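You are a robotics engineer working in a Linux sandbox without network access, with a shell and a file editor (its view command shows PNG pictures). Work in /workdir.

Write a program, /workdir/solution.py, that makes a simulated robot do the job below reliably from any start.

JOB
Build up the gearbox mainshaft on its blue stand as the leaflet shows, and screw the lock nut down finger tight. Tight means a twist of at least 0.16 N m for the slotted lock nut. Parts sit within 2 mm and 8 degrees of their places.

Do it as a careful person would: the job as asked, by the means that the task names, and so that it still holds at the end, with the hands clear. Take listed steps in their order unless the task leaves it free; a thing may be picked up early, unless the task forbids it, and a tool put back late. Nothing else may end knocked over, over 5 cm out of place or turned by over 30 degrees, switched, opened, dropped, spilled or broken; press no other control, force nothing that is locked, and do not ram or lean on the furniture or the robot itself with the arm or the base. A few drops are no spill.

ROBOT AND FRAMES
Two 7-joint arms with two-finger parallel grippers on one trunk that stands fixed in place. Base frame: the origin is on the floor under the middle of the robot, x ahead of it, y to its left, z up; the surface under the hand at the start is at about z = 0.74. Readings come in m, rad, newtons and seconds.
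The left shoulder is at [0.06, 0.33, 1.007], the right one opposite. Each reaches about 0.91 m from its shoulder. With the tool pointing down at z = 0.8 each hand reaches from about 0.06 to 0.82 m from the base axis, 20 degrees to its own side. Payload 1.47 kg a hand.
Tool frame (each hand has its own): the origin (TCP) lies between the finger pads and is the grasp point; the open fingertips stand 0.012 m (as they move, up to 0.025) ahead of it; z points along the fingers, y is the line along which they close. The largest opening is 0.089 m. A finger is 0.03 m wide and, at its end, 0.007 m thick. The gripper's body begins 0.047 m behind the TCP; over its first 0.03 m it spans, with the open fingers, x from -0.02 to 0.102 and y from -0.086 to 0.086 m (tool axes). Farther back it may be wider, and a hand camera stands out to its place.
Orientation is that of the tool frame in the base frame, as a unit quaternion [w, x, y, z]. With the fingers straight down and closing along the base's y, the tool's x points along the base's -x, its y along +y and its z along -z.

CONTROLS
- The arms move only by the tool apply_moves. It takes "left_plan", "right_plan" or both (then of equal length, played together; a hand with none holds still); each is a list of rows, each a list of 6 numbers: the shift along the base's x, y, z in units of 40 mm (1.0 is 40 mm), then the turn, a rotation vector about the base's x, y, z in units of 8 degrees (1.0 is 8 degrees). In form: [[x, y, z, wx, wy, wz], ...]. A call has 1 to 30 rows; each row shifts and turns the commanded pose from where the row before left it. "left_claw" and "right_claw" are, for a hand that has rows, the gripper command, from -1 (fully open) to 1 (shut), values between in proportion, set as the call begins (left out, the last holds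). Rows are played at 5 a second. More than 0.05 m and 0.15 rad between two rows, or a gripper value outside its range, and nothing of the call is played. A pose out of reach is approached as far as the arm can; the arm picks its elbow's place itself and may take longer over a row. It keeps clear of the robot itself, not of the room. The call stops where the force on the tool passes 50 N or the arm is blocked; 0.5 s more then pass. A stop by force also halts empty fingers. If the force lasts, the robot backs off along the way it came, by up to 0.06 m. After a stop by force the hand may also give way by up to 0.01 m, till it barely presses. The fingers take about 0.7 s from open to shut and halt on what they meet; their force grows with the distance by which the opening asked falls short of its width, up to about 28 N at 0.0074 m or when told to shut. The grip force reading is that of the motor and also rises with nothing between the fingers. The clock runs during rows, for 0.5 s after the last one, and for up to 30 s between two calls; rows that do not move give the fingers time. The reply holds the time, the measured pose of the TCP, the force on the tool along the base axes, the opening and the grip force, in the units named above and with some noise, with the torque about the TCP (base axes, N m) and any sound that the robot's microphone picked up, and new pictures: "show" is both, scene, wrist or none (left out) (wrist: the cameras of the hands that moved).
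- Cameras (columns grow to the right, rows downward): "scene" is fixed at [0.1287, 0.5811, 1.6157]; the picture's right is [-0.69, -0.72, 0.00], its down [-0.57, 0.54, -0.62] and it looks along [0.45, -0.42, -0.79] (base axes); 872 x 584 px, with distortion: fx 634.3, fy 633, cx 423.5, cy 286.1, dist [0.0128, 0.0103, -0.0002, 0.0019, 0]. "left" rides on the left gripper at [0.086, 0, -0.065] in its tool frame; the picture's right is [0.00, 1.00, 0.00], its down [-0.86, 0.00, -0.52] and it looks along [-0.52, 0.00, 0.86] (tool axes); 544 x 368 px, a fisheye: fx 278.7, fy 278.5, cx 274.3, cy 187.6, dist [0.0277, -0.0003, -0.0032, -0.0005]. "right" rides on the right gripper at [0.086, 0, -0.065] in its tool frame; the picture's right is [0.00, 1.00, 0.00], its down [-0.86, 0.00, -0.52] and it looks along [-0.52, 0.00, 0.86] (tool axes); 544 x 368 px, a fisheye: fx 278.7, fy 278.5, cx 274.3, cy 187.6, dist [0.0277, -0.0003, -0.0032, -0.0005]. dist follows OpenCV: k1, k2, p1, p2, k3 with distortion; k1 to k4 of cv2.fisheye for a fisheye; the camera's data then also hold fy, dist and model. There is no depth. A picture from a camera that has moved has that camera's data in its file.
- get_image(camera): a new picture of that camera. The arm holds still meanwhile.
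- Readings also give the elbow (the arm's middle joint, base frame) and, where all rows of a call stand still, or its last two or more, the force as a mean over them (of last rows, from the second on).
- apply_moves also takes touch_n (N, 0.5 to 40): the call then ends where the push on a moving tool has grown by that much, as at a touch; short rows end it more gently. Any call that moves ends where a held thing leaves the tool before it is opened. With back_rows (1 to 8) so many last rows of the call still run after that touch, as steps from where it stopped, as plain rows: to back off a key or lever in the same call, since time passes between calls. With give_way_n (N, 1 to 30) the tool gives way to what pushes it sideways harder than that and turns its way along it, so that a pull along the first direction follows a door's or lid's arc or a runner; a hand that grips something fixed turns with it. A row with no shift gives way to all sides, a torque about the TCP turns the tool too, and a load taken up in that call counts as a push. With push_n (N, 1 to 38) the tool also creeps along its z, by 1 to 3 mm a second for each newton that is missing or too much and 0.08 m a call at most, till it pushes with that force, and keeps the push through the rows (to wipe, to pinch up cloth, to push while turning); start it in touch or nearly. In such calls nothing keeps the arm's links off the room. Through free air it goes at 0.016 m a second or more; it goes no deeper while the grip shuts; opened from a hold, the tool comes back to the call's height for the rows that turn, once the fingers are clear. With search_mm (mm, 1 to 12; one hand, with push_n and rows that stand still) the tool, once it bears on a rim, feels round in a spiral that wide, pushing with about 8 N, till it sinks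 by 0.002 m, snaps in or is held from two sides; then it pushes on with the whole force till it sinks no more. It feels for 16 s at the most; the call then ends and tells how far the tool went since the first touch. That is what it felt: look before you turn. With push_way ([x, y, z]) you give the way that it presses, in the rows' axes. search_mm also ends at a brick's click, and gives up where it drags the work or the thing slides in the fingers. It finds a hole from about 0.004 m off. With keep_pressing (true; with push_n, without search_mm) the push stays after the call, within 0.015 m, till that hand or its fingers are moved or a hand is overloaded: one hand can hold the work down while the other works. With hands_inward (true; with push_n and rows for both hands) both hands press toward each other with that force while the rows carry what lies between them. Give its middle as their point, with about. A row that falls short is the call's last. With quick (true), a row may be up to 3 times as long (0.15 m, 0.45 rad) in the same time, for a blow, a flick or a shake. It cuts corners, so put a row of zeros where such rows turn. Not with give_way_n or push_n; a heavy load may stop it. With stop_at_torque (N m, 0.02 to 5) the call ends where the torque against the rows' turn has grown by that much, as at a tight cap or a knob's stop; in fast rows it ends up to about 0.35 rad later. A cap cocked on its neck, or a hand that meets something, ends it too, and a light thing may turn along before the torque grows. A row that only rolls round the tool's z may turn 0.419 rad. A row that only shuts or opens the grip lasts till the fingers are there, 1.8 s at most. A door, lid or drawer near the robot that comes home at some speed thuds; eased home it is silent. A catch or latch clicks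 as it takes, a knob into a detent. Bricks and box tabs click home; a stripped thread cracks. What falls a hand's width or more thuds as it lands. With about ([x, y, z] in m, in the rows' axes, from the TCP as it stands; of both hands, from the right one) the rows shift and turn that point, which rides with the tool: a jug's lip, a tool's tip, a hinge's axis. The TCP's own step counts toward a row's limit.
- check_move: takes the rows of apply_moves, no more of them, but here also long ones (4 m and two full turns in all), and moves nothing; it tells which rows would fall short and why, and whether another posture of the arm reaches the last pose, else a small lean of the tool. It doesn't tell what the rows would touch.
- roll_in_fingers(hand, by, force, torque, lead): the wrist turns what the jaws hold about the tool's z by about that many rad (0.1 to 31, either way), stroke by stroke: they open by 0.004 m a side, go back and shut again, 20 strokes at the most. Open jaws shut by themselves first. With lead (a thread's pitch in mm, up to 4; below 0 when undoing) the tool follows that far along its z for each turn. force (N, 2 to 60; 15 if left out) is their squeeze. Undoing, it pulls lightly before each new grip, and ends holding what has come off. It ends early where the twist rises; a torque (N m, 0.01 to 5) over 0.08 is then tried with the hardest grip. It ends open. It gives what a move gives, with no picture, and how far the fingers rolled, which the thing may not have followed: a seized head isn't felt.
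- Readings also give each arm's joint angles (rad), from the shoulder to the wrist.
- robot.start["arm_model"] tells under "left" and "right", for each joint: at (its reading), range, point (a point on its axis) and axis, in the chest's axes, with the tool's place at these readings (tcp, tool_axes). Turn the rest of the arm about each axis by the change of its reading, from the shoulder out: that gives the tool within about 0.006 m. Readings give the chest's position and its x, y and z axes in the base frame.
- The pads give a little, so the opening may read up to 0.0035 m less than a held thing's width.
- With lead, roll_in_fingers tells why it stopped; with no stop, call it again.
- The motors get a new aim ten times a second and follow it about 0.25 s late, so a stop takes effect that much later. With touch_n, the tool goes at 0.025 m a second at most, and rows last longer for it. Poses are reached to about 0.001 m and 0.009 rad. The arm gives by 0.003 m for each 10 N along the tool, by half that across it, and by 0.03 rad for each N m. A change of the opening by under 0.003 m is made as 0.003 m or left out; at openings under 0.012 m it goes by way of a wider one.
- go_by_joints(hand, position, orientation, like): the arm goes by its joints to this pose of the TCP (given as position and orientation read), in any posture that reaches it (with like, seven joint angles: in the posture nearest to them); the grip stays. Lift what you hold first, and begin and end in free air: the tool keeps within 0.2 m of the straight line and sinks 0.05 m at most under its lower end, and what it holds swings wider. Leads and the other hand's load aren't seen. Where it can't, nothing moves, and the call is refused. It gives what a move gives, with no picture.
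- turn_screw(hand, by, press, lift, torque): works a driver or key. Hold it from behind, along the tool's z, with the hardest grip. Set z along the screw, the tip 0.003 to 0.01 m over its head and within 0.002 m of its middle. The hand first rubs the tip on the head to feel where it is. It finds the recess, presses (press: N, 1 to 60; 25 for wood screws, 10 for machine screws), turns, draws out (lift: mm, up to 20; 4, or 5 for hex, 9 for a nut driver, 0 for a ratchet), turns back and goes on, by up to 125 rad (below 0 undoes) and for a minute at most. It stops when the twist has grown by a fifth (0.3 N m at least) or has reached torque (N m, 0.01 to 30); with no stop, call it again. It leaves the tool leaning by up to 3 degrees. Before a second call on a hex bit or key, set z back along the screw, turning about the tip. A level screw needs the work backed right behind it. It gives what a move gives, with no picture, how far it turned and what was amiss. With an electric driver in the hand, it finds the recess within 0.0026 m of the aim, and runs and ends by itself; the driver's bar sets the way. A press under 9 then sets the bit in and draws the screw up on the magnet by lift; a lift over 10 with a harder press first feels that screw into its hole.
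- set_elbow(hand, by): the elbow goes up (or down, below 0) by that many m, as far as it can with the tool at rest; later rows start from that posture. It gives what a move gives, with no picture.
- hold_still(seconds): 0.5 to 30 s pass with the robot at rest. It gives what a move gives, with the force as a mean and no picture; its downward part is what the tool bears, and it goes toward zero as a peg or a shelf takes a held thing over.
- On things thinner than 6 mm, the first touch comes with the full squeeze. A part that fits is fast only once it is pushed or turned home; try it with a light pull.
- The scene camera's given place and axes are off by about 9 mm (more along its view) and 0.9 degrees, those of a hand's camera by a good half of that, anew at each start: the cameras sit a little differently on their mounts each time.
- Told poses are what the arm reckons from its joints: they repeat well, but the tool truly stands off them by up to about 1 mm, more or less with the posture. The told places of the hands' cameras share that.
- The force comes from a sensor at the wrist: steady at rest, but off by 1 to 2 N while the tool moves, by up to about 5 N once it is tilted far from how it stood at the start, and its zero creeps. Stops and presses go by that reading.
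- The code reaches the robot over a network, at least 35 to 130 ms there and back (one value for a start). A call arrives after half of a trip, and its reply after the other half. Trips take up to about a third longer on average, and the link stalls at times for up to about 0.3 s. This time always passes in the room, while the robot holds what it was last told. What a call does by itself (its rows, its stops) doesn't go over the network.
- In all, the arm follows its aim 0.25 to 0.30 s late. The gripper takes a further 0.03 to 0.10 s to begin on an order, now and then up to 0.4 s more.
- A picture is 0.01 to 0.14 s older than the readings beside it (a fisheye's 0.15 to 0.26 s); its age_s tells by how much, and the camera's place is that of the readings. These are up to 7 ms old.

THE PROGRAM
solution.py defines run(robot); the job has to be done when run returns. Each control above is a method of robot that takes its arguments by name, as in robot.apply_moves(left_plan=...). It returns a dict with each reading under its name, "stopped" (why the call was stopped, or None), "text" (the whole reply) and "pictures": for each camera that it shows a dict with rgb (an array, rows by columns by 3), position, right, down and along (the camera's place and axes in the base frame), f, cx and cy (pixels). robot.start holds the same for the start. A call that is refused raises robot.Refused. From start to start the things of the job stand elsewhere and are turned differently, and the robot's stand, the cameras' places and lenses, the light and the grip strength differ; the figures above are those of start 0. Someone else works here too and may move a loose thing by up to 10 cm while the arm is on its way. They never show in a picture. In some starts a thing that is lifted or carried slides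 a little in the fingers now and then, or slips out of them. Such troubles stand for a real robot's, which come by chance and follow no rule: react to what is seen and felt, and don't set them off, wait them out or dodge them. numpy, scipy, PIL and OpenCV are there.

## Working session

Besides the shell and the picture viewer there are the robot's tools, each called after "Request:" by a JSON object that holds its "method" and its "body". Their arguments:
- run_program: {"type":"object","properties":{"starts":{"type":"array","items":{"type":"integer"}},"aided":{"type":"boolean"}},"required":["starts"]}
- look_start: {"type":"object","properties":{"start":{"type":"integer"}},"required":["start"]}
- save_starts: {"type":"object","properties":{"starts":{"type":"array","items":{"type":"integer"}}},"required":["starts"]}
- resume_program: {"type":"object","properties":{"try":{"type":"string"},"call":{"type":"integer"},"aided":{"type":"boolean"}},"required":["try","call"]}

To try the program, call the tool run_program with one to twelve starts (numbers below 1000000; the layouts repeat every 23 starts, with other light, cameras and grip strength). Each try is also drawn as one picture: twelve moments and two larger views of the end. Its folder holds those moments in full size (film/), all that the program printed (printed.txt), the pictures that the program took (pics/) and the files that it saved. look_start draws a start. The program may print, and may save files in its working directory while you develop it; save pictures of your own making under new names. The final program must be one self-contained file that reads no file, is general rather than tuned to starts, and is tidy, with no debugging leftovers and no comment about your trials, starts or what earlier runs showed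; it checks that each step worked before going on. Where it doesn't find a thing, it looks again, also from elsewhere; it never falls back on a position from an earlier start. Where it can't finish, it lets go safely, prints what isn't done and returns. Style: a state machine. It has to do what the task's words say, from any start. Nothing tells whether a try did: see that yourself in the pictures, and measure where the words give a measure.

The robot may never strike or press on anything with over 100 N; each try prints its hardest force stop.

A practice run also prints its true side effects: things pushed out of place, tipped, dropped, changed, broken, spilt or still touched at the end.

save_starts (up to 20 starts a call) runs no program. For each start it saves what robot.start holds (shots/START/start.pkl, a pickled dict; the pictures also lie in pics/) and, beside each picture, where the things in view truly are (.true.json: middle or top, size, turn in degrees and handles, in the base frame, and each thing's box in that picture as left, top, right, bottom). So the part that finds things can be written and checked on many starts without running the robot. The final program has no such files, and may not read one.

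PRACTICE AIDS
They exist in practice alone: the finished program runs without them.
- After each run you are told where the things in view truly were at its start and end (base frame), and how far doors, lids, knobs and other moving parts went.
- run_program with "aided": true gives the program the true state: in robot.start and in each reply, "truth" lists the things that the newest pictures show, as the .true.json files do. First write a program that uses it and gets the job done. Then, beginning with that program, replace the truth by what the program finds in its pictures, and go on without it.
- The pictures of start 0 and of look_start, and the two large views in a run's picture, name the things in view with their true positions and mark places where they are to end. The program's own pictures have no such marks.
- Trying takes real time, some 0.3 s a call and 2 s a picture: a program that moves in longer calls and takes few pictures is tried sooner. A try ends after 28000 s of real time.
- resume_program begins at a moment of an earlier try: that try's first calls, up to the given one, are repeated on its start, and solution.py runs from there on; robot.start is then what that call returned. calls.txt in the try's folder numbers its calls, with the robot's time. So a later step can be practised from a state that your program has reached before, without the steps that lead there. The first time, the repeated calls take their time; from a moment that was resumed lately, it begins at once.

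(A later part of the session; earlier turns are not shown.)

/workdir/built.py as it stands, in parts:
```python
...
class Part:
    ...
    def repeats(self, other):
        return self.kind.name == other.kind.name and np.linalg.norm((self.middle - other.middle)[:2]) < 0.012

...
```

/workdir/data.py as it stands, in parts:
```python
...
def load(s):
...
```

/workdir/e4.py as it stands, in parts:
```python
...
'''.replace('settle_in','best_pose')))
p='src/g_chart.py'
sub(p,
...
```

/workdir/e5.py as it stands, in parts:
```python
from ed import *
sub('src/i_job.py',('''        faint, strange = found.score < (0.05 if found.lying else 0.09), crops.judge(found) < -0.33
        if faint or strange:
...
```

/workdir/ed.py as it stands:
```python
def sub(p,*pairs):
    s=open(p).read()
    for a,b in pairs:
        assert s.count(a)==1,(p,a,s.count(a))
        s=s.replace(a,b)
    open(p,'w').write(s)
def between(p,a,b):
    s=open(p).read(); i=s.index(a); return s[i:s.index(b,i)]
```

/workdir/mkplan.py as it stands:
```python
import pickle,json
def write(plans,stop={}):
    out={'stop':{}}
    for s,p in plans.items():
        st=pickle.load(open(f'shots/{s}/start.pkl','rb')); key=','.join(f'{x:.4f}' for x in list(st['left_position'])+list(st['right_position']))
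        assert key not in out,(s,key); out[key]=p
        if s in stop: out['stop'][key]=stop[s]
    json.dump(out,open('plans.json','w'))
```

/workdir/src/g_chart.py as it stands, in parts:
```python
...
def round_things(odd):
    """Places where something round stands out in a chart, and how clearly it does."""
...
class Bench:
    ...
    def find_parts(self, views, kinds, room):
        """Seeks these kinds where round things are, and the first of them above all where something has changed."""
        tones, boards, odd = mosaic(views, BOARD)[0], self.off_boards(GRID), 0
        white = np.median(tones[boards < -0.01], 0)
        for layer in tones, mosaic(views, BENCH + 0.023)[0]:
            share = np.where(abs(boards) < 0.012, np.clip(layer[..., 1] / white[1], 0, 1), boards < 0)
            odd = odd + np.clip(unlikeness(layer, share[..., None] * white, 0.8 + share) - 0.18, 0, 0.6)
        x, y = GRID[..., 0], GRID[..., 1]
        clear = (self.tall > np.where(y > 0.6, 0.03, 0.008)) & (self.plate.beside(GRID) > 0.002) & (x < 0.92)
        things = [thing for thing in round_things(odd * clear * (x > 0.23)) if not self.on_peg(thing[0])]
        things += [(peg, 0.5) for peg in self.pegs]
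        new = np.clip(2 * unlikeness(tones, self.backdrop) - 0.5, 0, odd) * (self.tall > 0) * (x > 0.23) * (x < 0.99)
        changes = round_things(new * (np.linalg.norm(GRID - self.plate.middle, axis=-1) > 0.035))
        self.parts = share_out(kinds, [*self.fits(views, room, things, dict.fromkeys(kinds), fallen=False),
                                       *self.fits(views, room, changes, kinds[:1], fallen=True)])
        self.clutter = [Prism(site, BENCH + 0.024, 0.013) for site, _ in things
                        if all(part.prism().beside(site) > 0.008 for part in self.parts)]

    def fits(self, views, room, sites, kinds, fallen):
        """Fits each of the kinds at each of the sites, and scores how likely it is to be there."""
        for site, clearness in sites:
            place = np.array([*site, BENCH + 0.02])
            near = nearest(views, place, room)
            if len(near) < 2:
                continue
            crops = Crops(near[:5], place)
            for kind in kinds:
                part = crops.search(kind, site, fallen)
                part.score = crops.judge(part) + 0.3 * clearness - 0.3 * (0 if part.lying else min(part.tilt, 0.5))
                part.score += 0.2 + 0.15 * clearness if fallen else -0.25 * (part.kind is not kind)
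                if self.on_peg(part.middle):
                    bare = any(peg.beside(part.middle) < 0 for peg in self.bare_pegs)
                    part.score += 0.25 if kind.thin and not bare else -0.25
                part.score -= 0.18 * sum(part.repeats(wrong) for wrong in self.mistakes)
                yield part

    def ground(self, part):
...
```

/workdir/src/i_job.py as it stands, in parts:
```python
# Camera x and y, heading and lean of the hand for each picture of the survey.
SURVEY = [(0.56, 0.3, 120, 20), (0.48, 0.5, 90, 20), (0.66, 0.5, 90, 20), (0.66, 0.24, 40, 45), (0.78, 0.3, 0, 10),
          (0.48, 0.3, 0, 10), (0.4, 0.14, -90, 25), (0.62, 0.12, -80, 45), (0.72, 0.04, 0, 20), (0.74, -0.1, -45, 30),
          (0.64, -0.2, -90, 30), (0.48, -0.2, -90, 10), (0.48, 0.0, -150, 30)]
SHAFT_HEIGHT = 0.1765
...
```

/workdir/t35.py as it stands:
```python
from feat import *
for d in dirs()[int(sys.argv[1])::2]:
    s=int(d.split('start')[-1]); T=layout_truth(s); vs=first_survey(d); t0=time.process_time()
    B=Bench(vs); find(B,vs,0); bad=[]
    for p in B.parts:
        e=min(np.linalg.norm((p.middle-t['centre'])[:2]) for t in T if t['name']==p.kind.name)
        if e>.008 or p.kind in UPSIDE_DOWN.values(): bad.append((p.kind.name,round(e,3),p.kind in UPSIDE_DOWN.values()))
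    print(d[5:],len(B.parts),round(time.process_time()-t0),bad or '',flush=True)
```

```bash
cd /workdir; PYTHONPATH=. python3 - <<'E'
from ed import *
sub('src/i_job.py',("""SURVEY = [(0.56, 0.3, 120, 20), (0.48, 0.5, 90, 20), (0.66, 0.5, 90, 20), (0.66, 0.24, 40, 45), (0.78, 0.3, 0, 10),
          (0.48, 0.3, 0, 10), (0.4, 0.14, -90, 25), (0.62, 0.12, -80, 45), (0.72, 0.04, 0, 20), (0.74, -0.1, -45, 30),
          (0.64, -0.2, -90, 30), (0.48, -0.2, -90, 10), (0.48, 0.0, -150, 30)]""",
"""SURVEY = [(0.56, 0.3, 120, 20), (0.48, 0.5, 90, 20), (0.66, 0.5, 90, 20), (0.8, 0.48, 15, 20), (0.66, 0.24, 40, 45),
          (0.78, 0.3, 0, 10), (0.48, 0.3, 0, 10), (0.4, 0.14, -90, 25), (0.62, 0.12, -80, 45), (0.72, 0.04, 0, 20),
          (0.74, -0.1, -45, 30), (0.64, -0.2, -90, 30), (0.48, -0.2, -90, 10), (0.48, 0.0, -150, 30)]"""))
sub('src/g_chart.py',("""        changes = round_things(new * (np""","""        changes = round_things(np.sqrt(new) * (np"""),
("""                part.score -= 0.18 * sum(part.repeats(wrong) for wrong in self.mistakes)
""","""                part.score -= 0.18 * sum(part.repeats(wrong) for wrong in self.mistakes)
                part.score -= 2 * max(np.linalg.norm(site - self.plate.middle) - 0.4, 0)
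"""))
E
python3 build.py; time python3 t51.py; cat t42.py feat.py
```

```text
2    truly [([0.944, 0.445, 0.753], 0, 82.0)]    found large gear [ 0.5281 -0.4609  0.7768] 35 -0.46 
[(array([0.906, 0.428]), 0.7), (array([0.938, 0.442]), 0.7), (array([0.974, 0.434]), 0.66)] 13
[(array([0.665, 0.474, 1.073]), 0.04), (array([0.668, 0.213, 1.076]), -0.03)]
[0.881 0.411 0.776] -0.10775709795326788
[0.943 0.446 0.754] 0.21480508203573162 -0.14431279779992232
2    truly [([0.946, 0.445, 0.753], 0, 82.0)]    found large gear [ 0.7484 -0.4052  0.7819] 109 -0.15 
[(array([0.906, 0.428]), 0.7), (array([0.94 , 0.442]), 0.7)] 10
[(array([0.648, 0.478, 1.074]), 0.04), (array([0.652, 0.217, 1.076]), -0.027)]
[ 0.753 -0.436  0.774] -0.31492121872088696
[0.944 0.446 0.754] 0.21198480051892124 -0.1284950789321346
6    truly [([0.64, 0.077, 0.81], 0, 157.0), ([0.744, 0.056, 0.743], 0, -98.0)]    found brass synchro ring [ 0.5508 -0.4508  0.7548] 30 -0.12 
[(array([0.742, 0.056]), 0.29)] 10
[(array([0.695, 0.06 , 1.081]), 0.06), (array([0.599, 0.131, 1.083]), 0.06), (array([0.755, 0.318, 1.08 ]), 0.06), (array([0.524, 0.31 , 1.081]), 0.06)]
[0.744 0.055 0.743] 0.24161257828461047
[0.744 0.055 0.743] 0.1946763463761154 -0.2456156439538006
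from feat import *
def surveys(d):
    V,L=run_views(d); st=[i for i,l in enumerate(L) if l.startswith('== survey')]; out=[]
    for a in st:
        b=next(i for i in range(a+1,len(L)) if L[i].startswith('=='))
        tr=[l for l in L[a:b] if 'truly' in l]
        out.append((int(L[a].split()[3]),[v for v in V if a<v.i<b],tr[0] if tr else None,[l for l in L[a:b] if 'found' in l]))
    return out
if __name__=='__main__':
    ims=[]
    for s,k in ((118,-3),(115,-3),(117,-3)):
        step,V,tr,found=surveys(f'runs/032_start{s}')[k]; print(step,tr,found[0])
        c=np.array(eval(tr.split('truly')[1])[0][0]); vs=nearest([v.view() for v in V],c); print(len(vs))
        ims+=[crop(v,c,.13,200)[0] for v in (vs*2)[:6]]
    sheet(ims,6)
"""Caches per-view features of every (site, kind) fit of first surveys."""
from rl import *
import built
ALL=[k for k,_ in STEPS]; KN=list(dict.fromkeys(ALL))
def find(B,vs,step):
    j=Job.__new__(Job); j.bench,j.tip,j.step,j.threaded=B,None,step,False; B.parts.clear(); B.find_parts(vs,ALL[step:],j.room())
def near(vs,c): return nearest(vs,c,Room([]))
def features(crops,part):
    kind,count=part.kind,8*len(part.kind.rims)
    outer,inner,shown,face=(t[0] for t in crops.edges(kind,part.middle[None],part.axis[None]))
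    return dict(contrast=apart(outer,inner,.15),shown=shown,rough=apart(np.hstack([outer[:,:8],inner[:,8:16]]),face,.15),face=face[:,0,:3],
        facing=abs(unit(crops.eyes-part.middle)@part.axis),dist=np.linalg.norm(crops.eyes-part.middle,axis=1),match=part.score,kind=KN.index(kind),middle=part.middle,axis=part.axis,judge=crops.judge(part))
def first_survey(d):
    if os.path.exists(d+'/log.json'): return load(int(d.split('start')[-1]))['survey']
    V,L=run_views(d); n=[k for k,l in enumerate(L) if l.startswith('   found')][0]
    return [v.view() for v in V if v.i<n]
def layout_truth(s):
    s%=23; f=f'cache/truth{s}.pkl'
    if not os.path.exists(f): pickle.dump([{k:t[k] for k in ('name','centre','tilt','yaw')} for t in load(s)['parts']],open(f,'wb'))
    return pickle.load(open(f,'rb'))
def dirs():
    return [d for d in sorted(glob.glob('runs/01[89]_start*')+glob.glob('runs/02*_start*')+glob.glob('runs/033_start*')) if int(d.split('start')[-1])%23!=20 and (os.path.exists(d+'/log.json') or os.path.exists(d+'/log.txt') and '   found' in open(d+'/log.txt').read())]
if __name__=='__main__':
    def identify(self,views,sites,kinds,mistakes,bare):
        self.fits=[]
        for site,clearness in sites:
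            place=np.array([*site,BENCH+.02]); near=sorted((v for v in views if v.shows(place)),key=lambda v:np.linalg.norm(v.p-place))
            if len(near)<2: continue
            crops=Crops(near[:5],place)
            for kind in KN: self.fits.append({**features(crops,crops.search(kind,site)),'site':site,'clear':clearness})
        return []
    Bench.identify=identify
    for d in dirs()[int(sys.argv[1])::2]:
        f='cache/feat_'+d.split('/')[-1]+'.pkl'
        if os.path.exists(f): continue
        B=Bench(first_survey(d),ALL,[],[]); pickle.dump(dict(fits=B.fits,pegs=B.pegs,plate=B.plate.middle,truth=layout_truth(int(d.split('start')[-1]))),open(f,'wb'))
real	1m37.451s
user	1m40.658s
sys	0m1.143s
```

```bash
cd /workdir; (python3 t46.py 0 '033*' > o1.txt 2>&1; python3 t35.py 0 > o3.txt 2>&1) & (python3 t46.py 1 '033*' > o2.txt 2>&1; python3 t35.py 1 > o4.txt 2>&1); wait; cat o1.txt o2.txt | cut -c1-260
```

```text
Still running in the background as job /tmp/bash_jobs.1000/c7cdb0a66cad (pid 12140).
```

```bash
cd /workdir; cat o1.txt o2.txt | cut -c1-260; tail -n 3 o3.txt o4.txt | cut -c1-200; ps aux | grep -c 't35\|t46'
```

```text
033_start115 8
033_start117 5
033_start119 medium gear [([0.656, 0.464, 0.752], 0, 25.0)] [(310, 19, 0.53, True)] BAD 9
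033_start119 medium gear [([0.656, 0.464, 0.752], 0, 25.0)] [(406, 2, 0.8, False)] BAD 12
033_start119 7
033_start121 2
033_start123 6
033_start125 large gear [([0.944, 0.445, 0.753], 0, 82.0)] [(75, 105, -0.11, False)] BAD 19
033_start125 large gear [([0.946, 0.445, 0.753], 0, 82.0)] [(902, 111, -0.31, False)] BAD 18
033_start125 5
033_start116 grooved sleeve [([0.432, 0.136, 0.77], 90, 136.0)] [(1, 90, 0.05, False)]  11
033_start116 grooved sleeve [([0.432, 0.136, 0.77], 90, 136.0)] [(1, 91, 0.07, False)]  14
033_start116 3
033_start118 large gear [([0.4, 0.136, 0.772], 90, -165.0)] [(2, 89, 0.07, False)]  18
033_start118 large gear [([0.4, 0.136, 0.772], 90, -165.0)] [(1, 89, 0.08, False)]  18
033_start118 medium gear [([0.446, 0.159, 0.769], 90, 15.0)] [(2, 95, -0.0, True)]  10
033_start118 medium gear [([0.446, 0.159, 0.769], 90, 15.0)] [(8, 107, 0.07, True)]  11
033_start118 medium gear [([0.433, 0.168, 0.769], 90, 176.0)] [(0, 90, 0.09, True)]  10
033_start118 medium gear [([0.433, 0.168, 0.769], 90, 176.0)] [(4, 90, -0.04, True)]  11
033_start118 11
033_start120 bronze thrust washer [([0.66, -0.168, 0.759], 0, -90.0)] [(1, 5, 0.02, False)]  18
033_start120 5
033_start122 large gear [([0.751, 0.719, 0.772], 90, -125.0)] [(1112, 74, -0.25, False)] BAD 21
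033_start122 large gear [([0.751, 0.719, 0.772], 90, -125.0)] [(830, 72, 0.03, False)] BAD 20
033_start122 3
033_start124 5
033_start126 bronze thrust washer [([0.673, -0.165, 0.759], 0, -90.0)] [(2, 3, 0.04, False)]  18
033_start126 large needle bearing [([0.565, 0.076, 0.756], 90, -96.0)] [(204, 93, 0.43, False)] BAD 18
033_start126 large needle bearing [([0.565, 0.076, 0.756], 90, -96.0)] [(204, 94, 0.42, False)] BAD 18
033_start126 black spacer [([0.531, 0.09, 0.747], 0, -113.0)] [(52, 1, 0.48, False)] BAD 7
033_start126 13
==> o3.txt <==
024_start56 14 27 
024_start64 14 30 
027_start115 14 28 

==> o4.txt <==
024_start53 14 31 
024_start62 14 28 
024_start67 14 22 
3
```

```bash
cd /workdir; grep -n "truly\|found medium" runs/033_start119/log.txt | cut -c1-160 | sed -n 1,40p; sleep 240; cat o3.txt o4.txt | awk '$2!=14' | head; cat o3.txt o4.txt | wc -l;  ps aux | grep -c 't35\|t46'
```

```text
54:   found medium gear [0.6567 0.4632 0.7518] 2 0.61 
60:   truly [([0.53, -0.125, 0.759], 0, -93.0)]
164:   found medium gear [0.6569 0.4632 0.7518] 3 0.6 
170:   truly [([0.633, 0.029, 0.746], 11, -88.0)]
353:   found medium gear [0.6562 0.4633 0.7517] 2 0.61 
359:   truly [([0.545, 0.166, 0.753], 0, 93.0)]
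441:   found medium gear [0.6565 0.4629 0.752 ] 4 0.61 
447:   truly [([0.544, 0.148, 0.753], 0, 63.0)]
695:   found medium gear [0.6565 0.4634 0.7519] 2 0.61 
701:   truly [([0.779, 0.116, 0.75], 0, 123.0)]
879:   found medium gear [0.6567 0.4635 0.752 ] 2 0.61 
885:   truly [([0.473, 0.065, 0.752], 180, -59.0)]
1013:   found medium gear [0.7038 0.1574 0.76  ] 19 0.53 INV
1019:   truly [([0.656, 0.464, 0.752], 0, 25.0)]
1149:   found medium gear [0.409  0.1421 0.7518] 2 0.8 
1155:   truly [([0.656, 0.464, 0.752], 0, 25.0)]
1228:   found medium gear [0.4096 0.1424 0.7516] 3 0.85 
1234:   truly [([0.656, 0.464, 0.752], 0, 25.0)]
75
3
```

```bash
cd /workdir; sleep 120; cat o3.txt o4.txt | awk '$2!=14' | head; cat o3.txt o4.txt | wc -l;  ps aux | grep -c 't35\|t46'; ls shots | sort -n | tr '\n' ' '; python3 -c "
import json;[print(v) for v in json.load(open('plans.json')).values()]"; cat solution.py; cat lg.sh
```

```text
84
3
0 1 2 3 4 5 6 7 8 9 10 11 12 13 14 15 16 17 18 19 20 21 22 115 116 117 118 119 120 121 122 123 124 125 126 {}
{'0': ['plate'], '3': ['plate'], '7': ['plate'], '11': ['plate'], '12': ['plate']}
{'5': ['rim'], '13': ['invert']}
{'1': ['plate'], '6': ['plate'], '9': ['plate'], '13': ['plate']}
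{'2': ['rim'], '8': ['rim'], '10': ['plate'], '13': ['rim']}
{'0': ['drop'], '2': ['drop'], '5': ['drop'], '8': ['drop'], '13': ['drop']}
{'1': ['drop'], '3': ['drop'], '4': ['plate'], '12': ['drop']}
{'1': ['drop'], '4': ['drop'], '7': ['drop'], '9': ['drop'], '13': ['drop']}
{'2': ['drop'], '6': ['drop'], '10': ['drop'], '11': ['drop'], '13': ['invert']}
{'0': ['drop'], '3': ['drop'], '8': ['drop'], '12': ['drop'], '13': ['drop']}
{'2': ['drop'], '5': ['drop'], '9': ['drop'], '10': ['drop'], '11': ['drop']}
{'1': ['drop'], '4': ['drop'], '7': ['drop'], '8': ['drop'], '13': ['drop']}
{'0': ['drop'], '6': ['drop'], '9': ['drop'], '10': ['drop'], '12': ['drop']}
import sys
sys.path.insert(0,'/workdir')
from dev import run
#!/bin/bash
# lg.sh run pattern lines
awk -v p="$2" 'index($0,p){f=1} f' /workdir/runs/$1/log.txt | sed -E 's/ +(left|right) joints allow.*//; s/stopped in row [0-9]+ \((left|right) hand\): //; s/the force on the tool changed by as much as was asked.*/TOUCH/; s/\{.d.: //; s/, 0.0, 0.0, 0.0\]/]/; s/l apply_ //' | cut -c1-${4:-260} | head -${3:-60}
```

```bash
cd /workdir; sleep 45; cat o3.txt o4.txt | awk '$2!=14' | head; cat o3.txt o4.txt | wc -l; python3 - <<'E'
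import mkplan
mkplan.write({115:{0:['plate'],3:['plate'],7:['plate'],11:['plate'],12:['plate']},
116:{13:['invert']},117:{2:['invert'],13:['invert']},118:{8:['invert'],13:['rim']},119:{3:['drag'],10:['drag']},
121:{1:['drop'],4:['drop'],7:['drop'],9:['drop'],13:['drop']},122:{13:['invert']}})
E
```

```text
87
```

Request:
{"method": "run_program", "body": {"starts": [115,116,117,118,119,121,122,125,212,213,214,215], "aided": true}}

```text
start 115: the program ran to its end; ended at 1682 s after 1137 calls; force stops 0; side effects: none; picture: runs/034_start115/film.png
truly, at the start (base frame, m): bronze thrust washer middle [0.569, -0.072, 0.759], turned -88.0 degrees; large needle bearing middle [0.499, -0.073, 0.761], turned 48.0 degrees; large gear middle [0.42, 0.412, 0.753], turned 16.0 degrees; brass synchro ring middle [0.649, 0.021, 0.761], turned -88.0 degrees; splined hub middle [0.68, 0.441, 0.756], turned 151.0 degrees; grooved sleeve middle [0.558, 0.226, 0.75], turned 153.0 degrees; brass synchro ring middle [0.652, -0.069, 0.761], turned -88.0 degrees; small needle bearing middle [0.474, 0.151, 0.752], turned 167.0 degrees; medium gear middle [0.822, 0.471, 0.752], turned 168.0 degrees; black spacer middle [0.565, 0.118, 0.747], turned 68.0 degrees; small gear middle [0.354, 0.231, 0.749], turned 14.0 degrees; ball bearing middle [0.734, 0.143, 0.746], turned -108.0 degrees; steel washer middle [0.434, -0.078, 0.759], turned -88.0 degrees; slotted lock nut middle [0.712, 0.26, 0.746], turned 101.0 degrees
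truly, at the end (base frame, m): large gear middle [0.64, 0.178, 0.8], turned 12.0 degrees; grooved sleeve middle [0.64, 0.177, 0.821], turned 112.0 degrees; brass synchro ring middle [0.64, 0.177, 0.832], turned -129.0 degrees; medium gear middle [0.64, 0.177, 0.841], turned 107.0 degrees; black spacer middle [0.64, 0.177, 0.86], turned -88.0 degrees; small gear middle [0.64, 0.177, 0.877], turned 58.0 degrees; ball bearing middle [0.64, 0.177, 0.892], turned 111.0 degrees; steel washer middle [0.64, 0.177, 0.899], turned -33.0 degrees; slotted lock nut middle [0.64, 0.177, 0.907], turned 88.0 degrees; parts board middle [0.635, 0.377, 0.751], turned -90.0 degrees
bronze thrust washer: injected
bronze thrust washer: -0.1 mm from its seat
large needle bearing: -0.6 mm from its seat
large gear: -0.2 mm from its seat
brass synchro ring: injected
brass synchro ring: -0.4 mm from its seat
splined hub: -0.0 mm from its seat
grooved sleeve: -0.4 mm from its seat
brass synchro ring: -0.1 mm from its seat
small needle bearing: the small needle bearing slipped out of the fingers
small needle bearing: -0.4 mm from its seat
medium gear: -0.1 mm from its seat
black spacer: -0.1 mm from its seat
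small gear: +0.2 mm from its seat
ball bearing: injected
ball bearing: +0.2 mm from its seat
steel washer: injected
steel washer: +0.1 mm from its seat
slotted lock nut: +9.8 mm from its seat
slotted lock nut: +0.6 mm from its seat
The mainshaft is built up and the lock nut is tight.

start 116: the program ran to its end; ended at 1404 s after 906 calls; force stops 0; side effects: none; picture: runs/034_start116/film.png
truly, at the start (base frame, m): bronze thrust washer middle [0.609, -0.153, 0.759], turned -99.0 degrees; large needle bearing middle [0.582, 0.005, 0.757], turned 49.0 degrees; large gear middle [0.56, 0.412, 0.761], turned -24.0 degrees; brass synchro ring middle [0.706, -0.078, 0.761], turned -99.0 degrees; splined hub middle [0.526, 0.162, 0.748], turned -155.0 degrees; grooved sleeve middle [0.466, 0.313, 0.758], turned 26.0 degrees; brass synchro ring middle [0.691, -0.167, 0.761], turned -99.0 degrees; small needle bearing middle [0.752, 0.109, 0.752], turned -143.0 degrees; medium gear middle [0.588, 0.282, 0.76], turned 49.0 degrees; black spacer middle [0.711, 0.048, 0.747], turned -92.0 degrees; small gear middle [0.859, 0.371, 0.749], turned -23.0 degrees; ball bearing middle [0.545, 0.074, 0.746], turned -122.0 degrees; steel washer middle [0.476, -0.131, 0.759], turned -99.0 degrees; slotted lock nut middle [0.624, 0.193, 0.751], turned 17.0 degrees
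truly, at the end (base frame, m): large gear middle [0.64, 0.128, 0.8], turned -24.0 degrees; grooved sleeve middle [0.64, 0.127, 0.821], turned 10.0 degrees; brass synchro ring middle [0.64, 0.127, 0.832], turned -114.0 degrees; medium gear middle [0.639, 0.127, 0.841], turned 48.0 degrees; black spacer middle [0.64, 0.127, 0.86], turned 109.0 degrees; small gear middle [0.64, 0.127, 0.877], turned -62.0 degrees; ball bearing middle [0.64, 0.127, 0.892], turned -152.0 degrees; steel washer middle [0.639, 0.127, 0.899], turned -47.0 degrees; slotted lock nut middle [0.64, 0.127, 0.907], turned 15.0 degrees; parts board middle [0.611, 0.345, 0.751], turned -84.0 degrees
bronze thrust washer: -0.2 mm from its seat
large needle bearing: -0.3 mm from its seat
large gear: +0.0 mm from its seat
brass synchro ring: -0.5 mm from its seat
splined hub: +0.1 mm from its seat
grooved sleeve: -0.4 mm from its seat
brass synchro ring: -0.6 mm from its seat
small needle bearing: the fingers did not close on it
small needle bearing: -0.6 mm from its seat
medium gear: -0.1 mm from its seat
black spacer: +0.1 mm from its seat
small gear: +0.4 mm from its seat
ball bearing: +0.5 mm from its seat
steel washer: +0.3 mm from its seat
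slotted lock nut: it cannot be reached on its rim
slotted lock nut: +10.1 mm from its seat
slotted lock nut: +1.0 mm from its seat
The mainshaft is built up and the lock nut is tight.

start 117: the program ran to its end; ended at 1601 s after 1074 calls; force stops 0; side effects: none; picture: runs/034_start117/film.png
truly, at the start (base frame, m): bronze thrust washer middle [0.617, -0.1, 0.759], turned -100.0 degrees; large needle bearing middle [0.738, 0.16, 0.753], turned -77.0 degrees; large gear middle [0.671, 0.454, 0.761], turned 103.0 degrees; brass synchro ring middle [0.714, -0.026, 0.761], turned -100.0 degrees; splined hub middle [0.526, 0.179, 0.748], turned -88.0 degrees; grooved sleeve middle [0.472, 0.344, 0.756], turned 165.0 degrees; brass synchro ring middle [0.698, -0.115, 0.761], turned -100.0 degrees; small needle bearing middle [0.658, 0.019, 0.76], turned 146.0 degrees; medium gear middle [0.367, 0.38, 0.752], turned 93.0 degrees; black spacer middle [0.616, -0.164, 0.752], turned -1.0 degrees; small gear middle [0.771, 0.469, 0.757], turned -38.0 degrees; ball bearing middle [0.436, 0.143, 0.746], turned -37.0 degrees; steel washer middle [0.484, -0.076, 0.759], turned -100.0 degrees; slotted lock nut middle [0.63, 0.245, 0.746], turned 18.0 degrees
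truly, at the end (base frame, m): large gear middle [0.64, 0.178, 0.8], turned 104.0 degrees; grooved sleeve middle [0.64, 0.177, 0.821], turned -168.0 degrees; brass synchro ring middle [0.64, 0.177, 0.832], turned -111.0 degrees; medium gear middle [0.64, 0.177, 0.841], turned 101.0 degrees; black spacer middle [0.64, 0.177, 0.86], turned -2.0 degrees; small gear middle [0.64, 0.177, 0.877], turned -58.0 degrees; ball bearing middle [0.64, 0.177, 0.892], turned 2.0 degrees; steel washer middle [0.433, 0.152, 0.741], turned 104.0 degrees; slotted lock nut middle [0.64, 0.177, 0.907], turned 69.0 degrees; parts board middle [0.635, 0.377, 0.751], turned -90.0 degrees
bronze thrust washer: -0.1 mm from its seat
large needle bearing: -0.3 mm from its seat
large gear: injected
large gear: it has moved
large gear: -0.2 mm from its seat
brass synchro ring: -0.4 mm from its seat
splined hub: -0.0 mm from its seat
grooved sleeve: -0.7 mm from its seat
brass synchro ring: -0.6 mm from its seat
small needle bearing: -0.3 mm from its seat
medium gear: -0.0 mm from its seat
black spacer: -0.2 mm from its seat
small gear: +0.2 mm from its seat
ball bearing: +0.4 mm from its seat
steel washer: -0.1 mm from its seat
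slotted lock nut: injected
slotted lock nut: -0.0 mm from its seat
slotted lock nut: +9.7 mm from its seat
slotted lock nut: +0.8 mm from its seat
The mainshaft is built up and the lock nut is tight.

start 118: the program ran to its end; ended at 2147 s after 1517 calls; force stops 0; side effects: none; picture: runs/034_start118/film.png
truly, at the start (base frame, m): bronze thrust washer middle [0.66, -0.068, 0.759], turned -90.0 degrees; large needle bearing middle [0.416, 0.133, 0.753], turned 128.0 degrees; large gear middle [0.768, 0.474, 0.759], turned 97.0 degrees; brass synchro ring middle [0.743, 0.022, 0.761], turned -90.0 degrees; splined hub middle [0.491, 0.194, 0.748], turned 95.0 degrees; grooved sleeve middle [0.735, 0.204, 0.75], turned 113.0 degrees; brass synchro ring middle [0.743, -0.068, 0.761], turned -90.0 degrees; small needle bearing middle [0.552, 0.198, 0.752], turned 170.0 degrees; medium gear middle [0.587, 0.548, 0.752], turned 172.0 degrees; black spacer middle [0.702, -0.161, 0.747], turned -108.0 degrees; small gear middle [0.472, 0.268, 0.756], turned 150.0 degrees; ball bearing middle [0.585, -0.104, 0.754], turned -2.0 degrees; steel washer middle [0.525, -0.068, 0.759], turned -90.0 degrees; slotted lock nut middle [0.615, 0.348, 0.754], turned -170.0 degrees; yellow hose middle [0.558, -0.343, 0.743]
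truly, at the end (base frame, m): large gear middle [0.64, 0.177, 0.8], turned 47.0 degrees; grooved sleeve middle [0.64, 0.177, 0.821], turned 108.0 degrees; brass synchro ring middle [0.64, 0.177, 0.832], turned 149.0 degrees; medium gear middle [0.64, 0.177, 0.841], turned 101.0 degrees; black spacer middle [0.64, 0.177, 0.86], turned -108.0 degrees; small gear middle [0.64, 0.177, 0.877], turned -58.0 degrees; ball bearing middle [0.64, 0.177, 0.892], turned 39.0 degrees; steel washer middle [0.64, 0.177, 0.899], turned -47.0 degrees; slotted lock nut middle [0.64, 0.177, 0.907], turned -97.0 degrees; parts board middle [0.611, 0.374, 0.751], turned -89.0 degrees
bronze thrust washer: the bronze thrust washer slipped out of the fingers
bronze thrust washer: +0.0 mm from its seat
large needle bearing: -0.5 mm from its seat
large gear: -0.1 mm from its seat
brass synchro ring: -0.3 mm from its seat
splined hub: +0.2 mm from its seat
grooved sleeve: -0.3 mm from its seat
brass synchro ring: -0.1 mm from its seat
small needle bearing: -0.4 mm from its seat
medium gear: the fingers did not close on it
medium gear: it is not where it was seen
medium gear: it is not where it was seen
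medium gear: the medium gear slipped out of the fingers
medium gear: -0.1 mm from its seat
black spacer: -0.1 mm from its seat
small gear: the small gear slipped out of the fingers
small gear: +0.2 mm from its seat
ball bearing: +0.4 mm from its seat
steel washer: +0.1 mm from its seat
slotted lock nut: injected
slotted lock nut: the slotted lock nut slipped out of the fingers
slotted lock nut: +0.1 mm from its seat
slotted lock nut: the slotted lock nut slipped out of the fingers
slotted lock nut: +9.8 mm from its seat
slotted lock nut: +0.9 mm from its seat
The mainshaft is built up and the lock nut is tight.

start 119: the program ran to its end; ended at 1725 s after 1156 calls; force stops 0; side effects: none; picture: runs/034_start119/film.png
truly, at the start (base frame, m): bronze thrust washer middle [0.53, -0.125, 0.759], turned -93.0 degrees; large needle bearing middle [0.452, 0.141, 0.753], turned -167.0 degrees; large gear middle [0.545, 0.167, 0.753], turned 94.0 degrees; brass synchro ring middle [0.617, -0.039, 0.761], turned -93.0 degrees; splined hub middle [0.471, 0.376, 0.753], turned -88.0 degrees; grooved sleeve middle [0.766, 0.121, 0.75], turned 125.0 degrees; brass synchro ring middle [0.613, -0.129, 0.761], turned -93.0 degrees; small needle bearing middle [0.374, 0.017, 0.76], turned 35.0 degrees; medium gear middle [0.656, 0.464, 0.752], turned 25.0 degrees; black spacer middle [0.434, -0.039, 0.755], turned 26.0 degrees; small gear middle [0.526, 0.457, 0.749], turned 134.0 degrees; ball bearing middle [0.627, -0.263, 0.746], turned -11.0 degrees; steel washer middle [0.395, -0.118, 0.759], turned -93.0 degrees; slotted lock nut middle [0.764, 0.462, 0.746], turned -18.0 degrees
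truly, at the end (base frame, m): large gear middle [0.64, 0.127, 0.8], turned 52.0 degrees; grooved sleeve middle [0.64, 0.127, 0.821], turned 112.0 degrees; brass synchro ring middle [0.64, 0.127, 0.832], turned -116.0 degrees; medium gear middle [0.64, 0.127, 0.841], turned -29.0 degrees; black spacer middle [0.64, 0.127, 0.86], turned 43.0 degrees; small gear middle [0.64, 0.127, 0.877], turned 118.0 degrees; ball bearing middle [0.64, 0.127, 0.892], turned 13.0 degrees; steel washer middle [0.639, 0.127, 0.899], turned -68.0 degrees; slotted lock nut middle [0.64, 0.127, 0.907], turned -68.0 degrees
bronze thrust washer: -0.1 mm from its seat
large needle bearing: -0.3 mm from its seat
large gear: +0.0 mm from its seat
brass synchro ring: it is not where it was seen
brass synchro ring: -0.3 mm from its seat
splined hub: +0.0 mm from its seat
grooved sleeve: -0.3 mm from its seat
brass synchro ring: it is not where it was seen
brass synchro ring: -0.1 mm from its seat
small needle bearing: -0.2 mm from its seat
medium gear: +0.2 mm from its seat
black spacer: the black spacer slipped out of the fingers
black spacer: -0.0 mm from its seat
small gear: +0.3 mm from its seat
ball bearing: +0.2 mm from its seat
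steel washer: it is not where it was seen
steel washer: -0.1 mm from its seat
slotted lock nut: +10.0 mm from its seat
slotted lock nut: +1.0 mm from its seat
The mainshaft is built up and the lock nut is tight.

start 121: the program ran to its end; ended at 1097 s after 740 calls; force stops 0; side effects: ms needles l is still touched; picture: runs/034_start121/film.png
truly, at the start (base frame, m): bronze thrust washer middle [0.612, -0.171, 0.759], turned -92.0 degrees; large needle bearing middle [0.703, -0.276, 0.753], turned -24.0 degrees; large gear middle [0.674, 0.334, 0.761], turned 69.0 degrees; brass synchro ring middle [0.697, -0.084, 0.761], turned -92.0 degrees; splined hub middle [0.622, 0.462, 0.748], turned 164.0 degrees; grooved sleeve middle [0.527, 0.058, 0.75], turned 33.0 degrees; brass synchro ring middle [0.695, -0.174, 0.761], turned -92.0 degrees; small needle bearing middle [0.559, -0.049, 0.76], turned 72.0 degrees; medium gear middle [0.578, 0.309, 0.76], turned 36.0 degrees; black spacer middle [0.746, 0.132, 0.747], turned -103.0 degrees; small gear middle [0.627, 0.17, 0.755], turned 130.0 degrees; ball bearing middle [0.755, 0.049, 0.746], turned 57.0 degrees; steel washer middle [0.477, -0.167, 0.759], turned -92.0 degrees; slotted lock nut middle [0.468, 0.18, 0.746], turned 143.0 degrees
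truly, at the end (base frame, m): bronze thrust washer middle [0.64, 0.077, 0.785], turned -117.0 degrees; large needle bearing middle [0.174, 0.456, 0.744], turned -1.0 degrees; large gear middle [0.674, 0.334, 0.761], turned 69.0 degrees; brass synchro ring middle [0.697, -0.084, 0.761], turned -92.0 degrees; splined hub middle [0.622, 0.462, 0.748], turned 164.0 degrees; grooved sleeve middle [0.527, 0.058, 0.75], turned 33.0 degrees; brass synchro ring middle [0.695, -0.174, 0.761], turned -92.0 degrees; small needle bearing middle [0.559, -0.049, 0.76], turned 72.0 degrees; medium gear middle [0.578, 0.309, 0.76], turned 36.0 degrees; black spacer middle [0.746, 0.132, 0.747], turned -103.0 degrees; small gear middle [0.627, 0.169, 0.755], turned 130.0 degrees; ball bearing middle [0.755, 0.049, 0.746], turned 57.0 degrees; steel washer middle [0.477, -0.167, 0.759], turned -92.0 degrees; slotted lock nut middle [0.468, 0.18, 0.746], turned 143.0 degrees
bronze thrust washer: -0.4 mm from its seat
large needle bearing: injected
large needle bearing: it is not where it was seen
large needle bearing: it is not where it was seen
large needle bearing: it is not where it was seen
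large needle bearing: it is not where it was seen
large needle bearing: it is not on the shaft
large needle bearing: it is not where it was seen
large needle bearing: it is not where it was seen
large needle bearing: it is not where it was seen
large needle bearing: it is not where it was seen
large needle bearing: it is not where it was seen
Not done: large needle bearing, large gear, brass synchro ring, splined hub, grooved sleeve, brass synchro ring, small needle bearing, medium gear, black spacer, small gear, ball bearing, steel washer, slotted lock nut

start 122: the program ran to its end; ended at 1806 s after 1219 calls; force stops 0; side effects: none; picture: runs/034_start122/film.png
truly, at the start (base frame, m): bronze thrust washer middle [0.676, -0.087, 0.759], turned -88.0 degrees; large needle bearing middle [0.63, -0.154, 0.757], turned 173.0 degrees; large gear middle [0.706, 0.538, 0.758], turned 66.0 degrees; brass synchro ring middle [0.755, 0.006, 0.761], turned -88.0 degrees; splined hub middle [0.751, 0.228, 0.748], turned -39.0 degrees; grooved sleeve middle [0.646, 0.247, 0.757], turned -84.0 degrees; brass synchro ring middle [0.759, -0.084, 0.761], turned -88.0 degrees; small needle bearing middle [0.553, 0.122, 0.752], turned -164.0 degrees; medium gear middle [0.578, 0.396, 0.76], turned 77.0 degrees; black spacer middle [0.343, 0.065, 0.747], turned -150.0 degrees; small gear middle [0.536, 0.199, 0.749], turned -29.0 degrees; ball bearing middle [0.442, 0.154, 0.746], turned -7.0 degrees; steel washer middle [0.541, -0.091, 0.759], turned -88.0 degrees; slotted lock nut middle [0.727, 0.159, 0.746], turned 76.0 degrees
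truly, at the end (base frame, m): large gear middle [0.64, 0.177, 0.8], turned -99.0 degrees; splined hub middle [0.64, 0.177, 0.821], turned 1.0 degrees; grooved sleeve middle [0.64, 0.177, 0.821], turned -89.0 degrees; brass synchro ring middle [0.639, 0.177, 0.832], turned -133.0 degrees; small needle bearing middle [0.778, 0.195, 0.754], turned 173.0 degrees; medium gear middle [0.578, 0.396, 0.76], turned 77.0 degrees; black spacer middle [0.343, 0.065, 0.747], turned -150.0 degrees; small gear middle [0.536, 0.199, 0.749], turned -29.0 degrees; ball bearing middle [0.442, 0.154, 0.746], turned -7.0 degrees; steel washer middle [0.54, -0.091, 0.759], turned -88.0 degrees; slotted lock nut middle [0.727, 0.159, 0.746], turned 76.0 degrees; parts board middle [0.554, 0.415, 0.751], turned -79.0 degrees
bronze thrust washer: it is not where it was seen
bronze thrust washer: -0.1 mm from its seat
large needle bearing: -0.5 mm from its seat
large gear: -0.3 mm from its seat
brass synchro ring: -0.7 mm from its seat
splined hub: -0.0 mm from its seat
grooved sleeve: -0.6 mm from its seat
brass synchro ring: -0.7 mm from its seat
small needle bearing: the small needle bearing slipped out of the fingers
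Not done: small needle bearing, medium gear, black spacer, small gear, ball bearing, steel washer, slotted lock nut

start 125: the program ran to its end; ended at 1348 s after 889 calls; force stops 0; side effects: none; picture: runs/034_start125/film.png
truly, at the start (base frame, m): bronze thrust washer middle [0.61, -0.115, 0.759], turned -98.0 degrees; large needle bearing middle [0.657, 0.086, 0.753], turned 95.0 degrees; large gear middle [0.846, 0.46, 0.753], turned 85.0 degrees; brass synchro ring middle [0.704, -0.037, 0.761], turned -98.0 degrees; splined hub middle [0.61, 0.285, 0.756], turned -176.0 degrees; grooved sleeve middle [0.617, 0.384, 0.758], turned -34.0 degrees; brass synchro ring middle [0.692, -0.126, 0.761], turned -98.0 degrees; small needle bearing middle [0.438, 0.117, 0.752], turned 99.0 degrees; medium gear middle [0.576, 0.166, 0.757], turned 75.0 degrees; black spacer middle [0.808, -0.164, 0.747], turned 159.0 degrees; small gear middle [0.434, 0.351, 0.749], turned 34.0 degrees; ball bearing middle [0.773, 0.126, 0.746], turned 95.0 degrees; steel washer middle [0.476, -0.096, 0.759], turned -98.0 degrees; slotted lock nut middle [0.536, 0.432, 0.754], turned 15.0 degrees
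truly, at the end (base frame, m): large gear middle [0.64, 0.177, 0.8], turned 20.0 degrees; grooved sleeve middle [0.64, 0.178, 0.821], turned -50.0 degrees; brass synchro ring middle [0.64, 0.177, 0.832], turned -113.0 degrees; medium gear middle [0.64, 0.177, 0.841], turned -31.0 degrees; black spacer middle [0.64, 0.177, 0.86], turned -138.0 degrees; small gear middle [0.64, 0.177, 0.877], turned 58.0 degrees; ball bearing middle [0.64, 0.177, 0.892], turned 88.0 degrees; steel washer middle [0.64, 0.177, 0.899], turned -52.0 degrees; slotted lock nut middle [0.64, 0.177, 0.907], turned 11.0 degrees
bronze thrust washer: +0.0 mm from its seat
large needle bearing: -0.6 mm from its seat
large gear: -0.3 mm from its seat
brass synchro ring: -0.8 mm from its seat
splined hub: -0.1 mm from its seat
grooved sleeve: -0.4 mm from its seat
brass synchro ring: -0.4 mm from its seat
small needle bearing: -0.3 mm from its seat
medium gear: -0.0 mm from its seat
black spacer: it has moved
black spacer: the black spacer slipped out of the fingers
black spacer: -0.0 mm from its seat
small gear: +0.3 mm from its seat
ball bearing: +0.6 mm from its seat
steel washer: +0.4 mm from its seat
slotted lock nut: +10.0 mm from its seat
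slotted lock nut: +0.9 mm from its seat
The mainshaft is built up and the lock nut is tight.

start 212: the program ran to its end; ended at 1294 s after 780 calls; force stops 0; side effects: none; picture: runs/034_start212/film.png
truly, at the start (base frame, m): bronze thrust washer middle [0.66, -0.168, 0.759], turned -90.0 degrees; large needle bearing middle [0.397, 0.101, 0.753], turned -140.0 degrees; large gear middle [0.742, 0.253, 0.761], turned 96.0 degrees; brass synchro ring middle [0.743, -0.078, 0.761], turned -90.0 degrees; splined hub middle [0.494, 0.062, 0.748], turned -11.0 degrees; grooved sleeve middle [0.746, 0.158, 0.755], turned 45.0 degrees; brass synchro ring middle [0.743, -0.168, 0.761], turned -90.0 degrees; small needle bearing middle [0.727, 0.032, 0.752], turned 159.0 degrees; medium gear middle [0.61, 0.437, 0.752], turned 169.0 degrees; black spacer middle [0.614, 0.004, 0.747], turned -116.0 degrees; small gear middle [0.412, 0.217, 0.749], turned -125.0 degrees; ball bearing middle [0.749, -0.272, 0.746], turned -47.0 degrees; steel washer middle [0.525, -0.168, 0.759], turned -90.0 degrees; slotted lock nut middle [0.653, 0.246, 0.754], turned 33.0 degrees
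truly, at the end (base frame, m): large gear middle [0.64, 0.078, 0.8], turned 87.0 degrees; grooved sleeve middle [0.64, 0.077, 0.821], turned 31.0 degrees; brass synchro ring middle [0.64, 0.077, 0.832], turned 171.0 degrees; medium gear middle [0.64, 0.077, 0.841], turned 103.0 degrees; black spacer middle [0.64, 0.077, 0.86], turned 70.0 degrees; small gear middle [0.64, 0.077, 0.877], turned -58.0 degrees; ball bearing middle [0.64, 0.077, 0.892], turned -141.0 degrees; steel washer middle [0.64, 0.077, 0.899], turned -94.0 degrees; slotted lock nut middle [0.64, 0.077, 0.907], turned 23.0 degrees
bronze thrust washer: -0.1 mm from its seat
large needle bearing: -0.4 mm from its seat
large gear: -0.1 mm from its seat
brass synchro ring: -0.5 mm from its seat
splined hub: +0.1 mm from its seat
grooved sleeve: -0.4 mm from its seat
brass synchro ring: -0.6 mm from its seat
small needle bearing: -0.4 mm from its seat
medium gear: -0.1 mm from its seat
black spacer: +0.1 mm from its seat
small gear: +0.3 mm from its seat
ball bearing: +0.5 mm from its seat
steel washer: -0.2 mm from its seat
slotted lock nut: +9.8 mm from its seat
slotted lock nut: +1.1 mm from its seat
The mainshaft is built up and the lock nut is tight.

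start 213: the program ran to its end; ended at 1174 s after 773 calls; force stops 0; side effects: none; picture: runs/034_start213/film.png
truly, at the start (base frame, m): bronze thrust washer middle [0.612, -0.171, 0.759], turned -92.0 degrees; large needle bearing middle [0.703, -0.276, 0.753], turned -24.0 degrees; large gear middle [0.674, 0.334, 0.761], turned 69.0 degrees; brass synchro ring middle [0.697, -0.084, 0.761], turned -92.0 degrees; splined hub middle [0.622, 0.462, 0.748], turned 164.0 degrees; grooved sleeve middle [0.527, 0.058, 0.75], turned 33.0 degrees; brass synchro ring middle [0.695, -0.174, 0.761], turned -92.0 degrees; small needle bearing middle [0.559, -0.049, 0.76], turned 72.0 degrees; medium gear middle [0.578, 0.309, 0.76], turned 36.0 degrees; black spacer middle [0.746, 0.132, 0.747], turned -103.0 degrees; small gear middle [0.627, 0.17, 0.755], turned 130.0 degrees; ball bearing middle [0.755, 0.049, 0.746], turned 57.0 degrees; steel washer middle [0.477, -0.167, 0.759], turned -92.0 degrees; slotted lock nut middle [0.468, 0.18, 0.746], turned 143.0 degrees; parts board middle [0.588, -0.126, 0.751], turned -92.0 degrees
truly, at the end (base frame, m): large gear middle [0.64, 0.077, 0.8], turned 45.0 degrees; grooved sleeve middle [0.64, 0.077, 0.821], turned 28.0 degrees; brass synchro ring middle [0.64, 0.077, 0.832], turned 168.0 degrees; medium gear middle [0.64, 0.077, 0.841], turned 47.0 degrees; black spacer middle [0.64, 0.077, 0.86], turned -117.0 degrees; small gear middle [0.64, 0.077, 0.877], turned 119.0 degrees; ball bearing middle [0.64, 0.077, 0.892], turned 74.0 degrees; steel washer middle [0.64, 0.078, 0.899], turned -67.0 degrees; slotted lock nut middle [0.64, 0.077, 0.907], turned -157.0 degrees
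bronze thrust washer: -0.0 mm from its seat
large needle bearing: -0.7 mm from its seat
large gear: -0.4 mm from its seat
brass synchro ring: -1.0 mm from its seat
splined hub: -0.1 mm from its seat
grooved sleeve: -0.6 mm from its seat
brass synchro ring: it is not where it was seen
brass synchro ring: -0.5 mm from its seat
small needle bearing: -0.2 mm from its seat
medium gear: -0.1 mm from its seat
black spacer: +0.3 mm from its seat
small gear: +0.2 mm from its seat
ball bearing: +0.1 mm from its seat
steel washer: -0.3 mm from its seat
slotted lock nut: +9.7 mm from its seat
slotted lock nut: +0.8 mm from its seat
The mainshaft is built up and the lock nut is tight.

start 214: the program ran to its end; ended at 1112 s after 719 calls; force stops 0; side effects: none; picture: runs/034_start214/film.png
truly, at the start (base frame, m): bronze thrust washer middle [0.676, -0.086, 0.759], turned -88.0 degrees; large needle bearing middle [0.63, -0.154, 0.757], turned 173.0 degrees; large gear middle [0.706, 0.538, 0.758], turned 66.0 degrees; brass synchro ring middle [0.755, 0.007, 0.761], turned -88.0 degrees; splined hub middle [0.751, 0.228, 0.748], turned -39.0 degrees; grooved sleeve middle [0.645, 0.247, 0.757], turned -84.0 degrees; brass synchro ring middle [0.759, -0.083, 0.761], turned -88.0 degrees; small needle bearing middle [0.553, 0.122, 0.752], turned -164.0 degrees; medium gear middle [0.578, 0.396, 0.76], turned 77.0 degrees; black spacer middle [0.343, 0.065, 0.747], turned -150.0 degrees; small gear middle [0.536, 0.2, 0.749], turned -29.0 degrees; ball bearing middle [0.442, 0.154, 0.746], turned -7.0 degrees; steel washer middle [0.541, -0.091, 0.759], turned -88.0 degrees; slotted lock nut middle [0.727, 0.159, 0.746], turned 76.0 degrees
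truly, at the end (base frame, m): large gear middle [0.64, 0.177, 0.8], turned -102.0 degrees; grooved sleeve middle [0.64, 0.177, 0.821], turned -92.0 degrees; brass synchro ring middle [0.64, 0.177, 0.832], turned -122.0 degrees; medium gear middle [0.64, 0.177, 0.841], turned 74.0 degrees; black spacer middle [0.64, 0.177, 0.86], turned -106.0 degrees; small gear middle [0.64, 0.177, 0.877], turned -2.0 degrees; ball bearing middle [0.64, 0.177, 0.892], turned 28.0 degrees; steel washer middle [0.64, 0.177, 0.899], turned -52.0 degrees; slotted lock nut middle [0.64, 0.177, 0.907], turned 72.0 degrees; parts board middle [0.553, 0.416, 0.751], turned -79.0 degrees
bronze thrust washer: +0.1 mm from its seat
large needle bearing: -0.4 mm from its seat
large gear: -0.4 mm from its seat
brass synchro ring: -0.6 mm from its seat
splined hub: -0.2 mm from its seat
grooved sleeve: -0.5 mm from its seat
brass synchro ring: -0.1 mm from its seat
small needle bearing: -0.3 mm from its seat
medium gear: +0.0 mm from its seat
black spacer: -0.1 mm from its seat
small gear: +0.1 mm from its seat
ball bearing: +0.3 mm from its seat
steel washer: +0.1 mm from its seat
slotted lock nut: +9.8 mm from its seat
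slotted lock nut: +0.9 mm from its seat
The mainshaft is built up and the lock nut is tight.

start 215: the program ran to its end; ended at 1182 s after 721 calls; force stops 0; side effects: none; picture: runs/034_start215/film.png
truly, at the start (base frame, m): bronze thrust washer middle [0.66, 0.032, 0.759], turned -90.0 degrees; large needle bearing middle [0.334, 0.13, 0.753], turned -88.0 degrees; large gear middle [0.438, 0.497, 0.753], turned 130.0 degrees; brass synchro ring middle [0.743, 0.122, 0.761], turned -90.0 degrees; splined hub middle [0.663, 0.554, 0.756], turned -175.0 degrees; grooved sleeve middle [0.546, 0.251, 0.75], turned 39.0 degrees; brass synchro ring middle [0.743, 0.032, 0.761], turned -90.0 degrees; small needle bearing middle [0.41, 0.196, 0.752], turned 162.0 degrees; medium gear middle [0.439, 0.366, 0.752], turned -11.0 degrees; black spacer middle [0.787, -0.049, 0.747], turned 11.0 degrees; small gear middle [0.769, 0.259, 0.749], turned 7.0 degrees; ball bearing middle [0.427, 0.278, 0.746], turned 10.0 degrees; steel washer middle [0.525, 0.032, 0.759], turned -90.0 degrees; slotted lock nut middle [0.725, 0.349, 0.746], turned 90.0 degrees; yellow hose middle [0.558, -0.243, 0.743]
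truly, at the end (base frame, m): large gear middle [0.64, 0.277, 0.8], turned 151.0 degrees; grooved sleeve middle [0.64, 0.277, 0.821], turned 9.0 degrees; brass synchro ring middle [0.64, 0.277, 0.832], turned -136.0 degrees; medium gear middle [0.64, 0.277, 0.841], turned -14.0 degrees; black spacer middle [0.64, 0.277, 0.86], turned -22.0 degrees; small gear middle [0.64, 0.277, 0.877], turned 2.0 degrees; ball bearing middle [0.64, 0.277, 0.892], turned 68.0 degrees; steel washer middle [0.64, 0.277, 0.899], turned -53.0 degrees; slotted lock nut middle [0.64, 0.277, 0.907], turned 72.0 degrees
bronze thrust washer: -0.4 mm from its seat
large needle bearing: -0.4 mm from its seat
large gear: -0.3 mm from its seat
brass synchro ring: -0.4 mm from its seat
splined hub: +0.0 mm from its seat
grooved sleeve: -0.7 mm from its seat
brass synchro ring: -0.3 mm from its seat
small needle bearing: -0.1 mm from its seat
medium gear: -0.0 mm from its seat
black spacer: +0.1 mm from its seat
small gear: +0.1 mm from its seat
ball bearing: +0.2 mm from its seat
steel washer: -0.1 mm from its seat
slotted lock nut: +9.9 mm from its seat
slotted lock nut: +0.9 mm from its seat
The mainshaft is built up and the lock nut is tight.
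```

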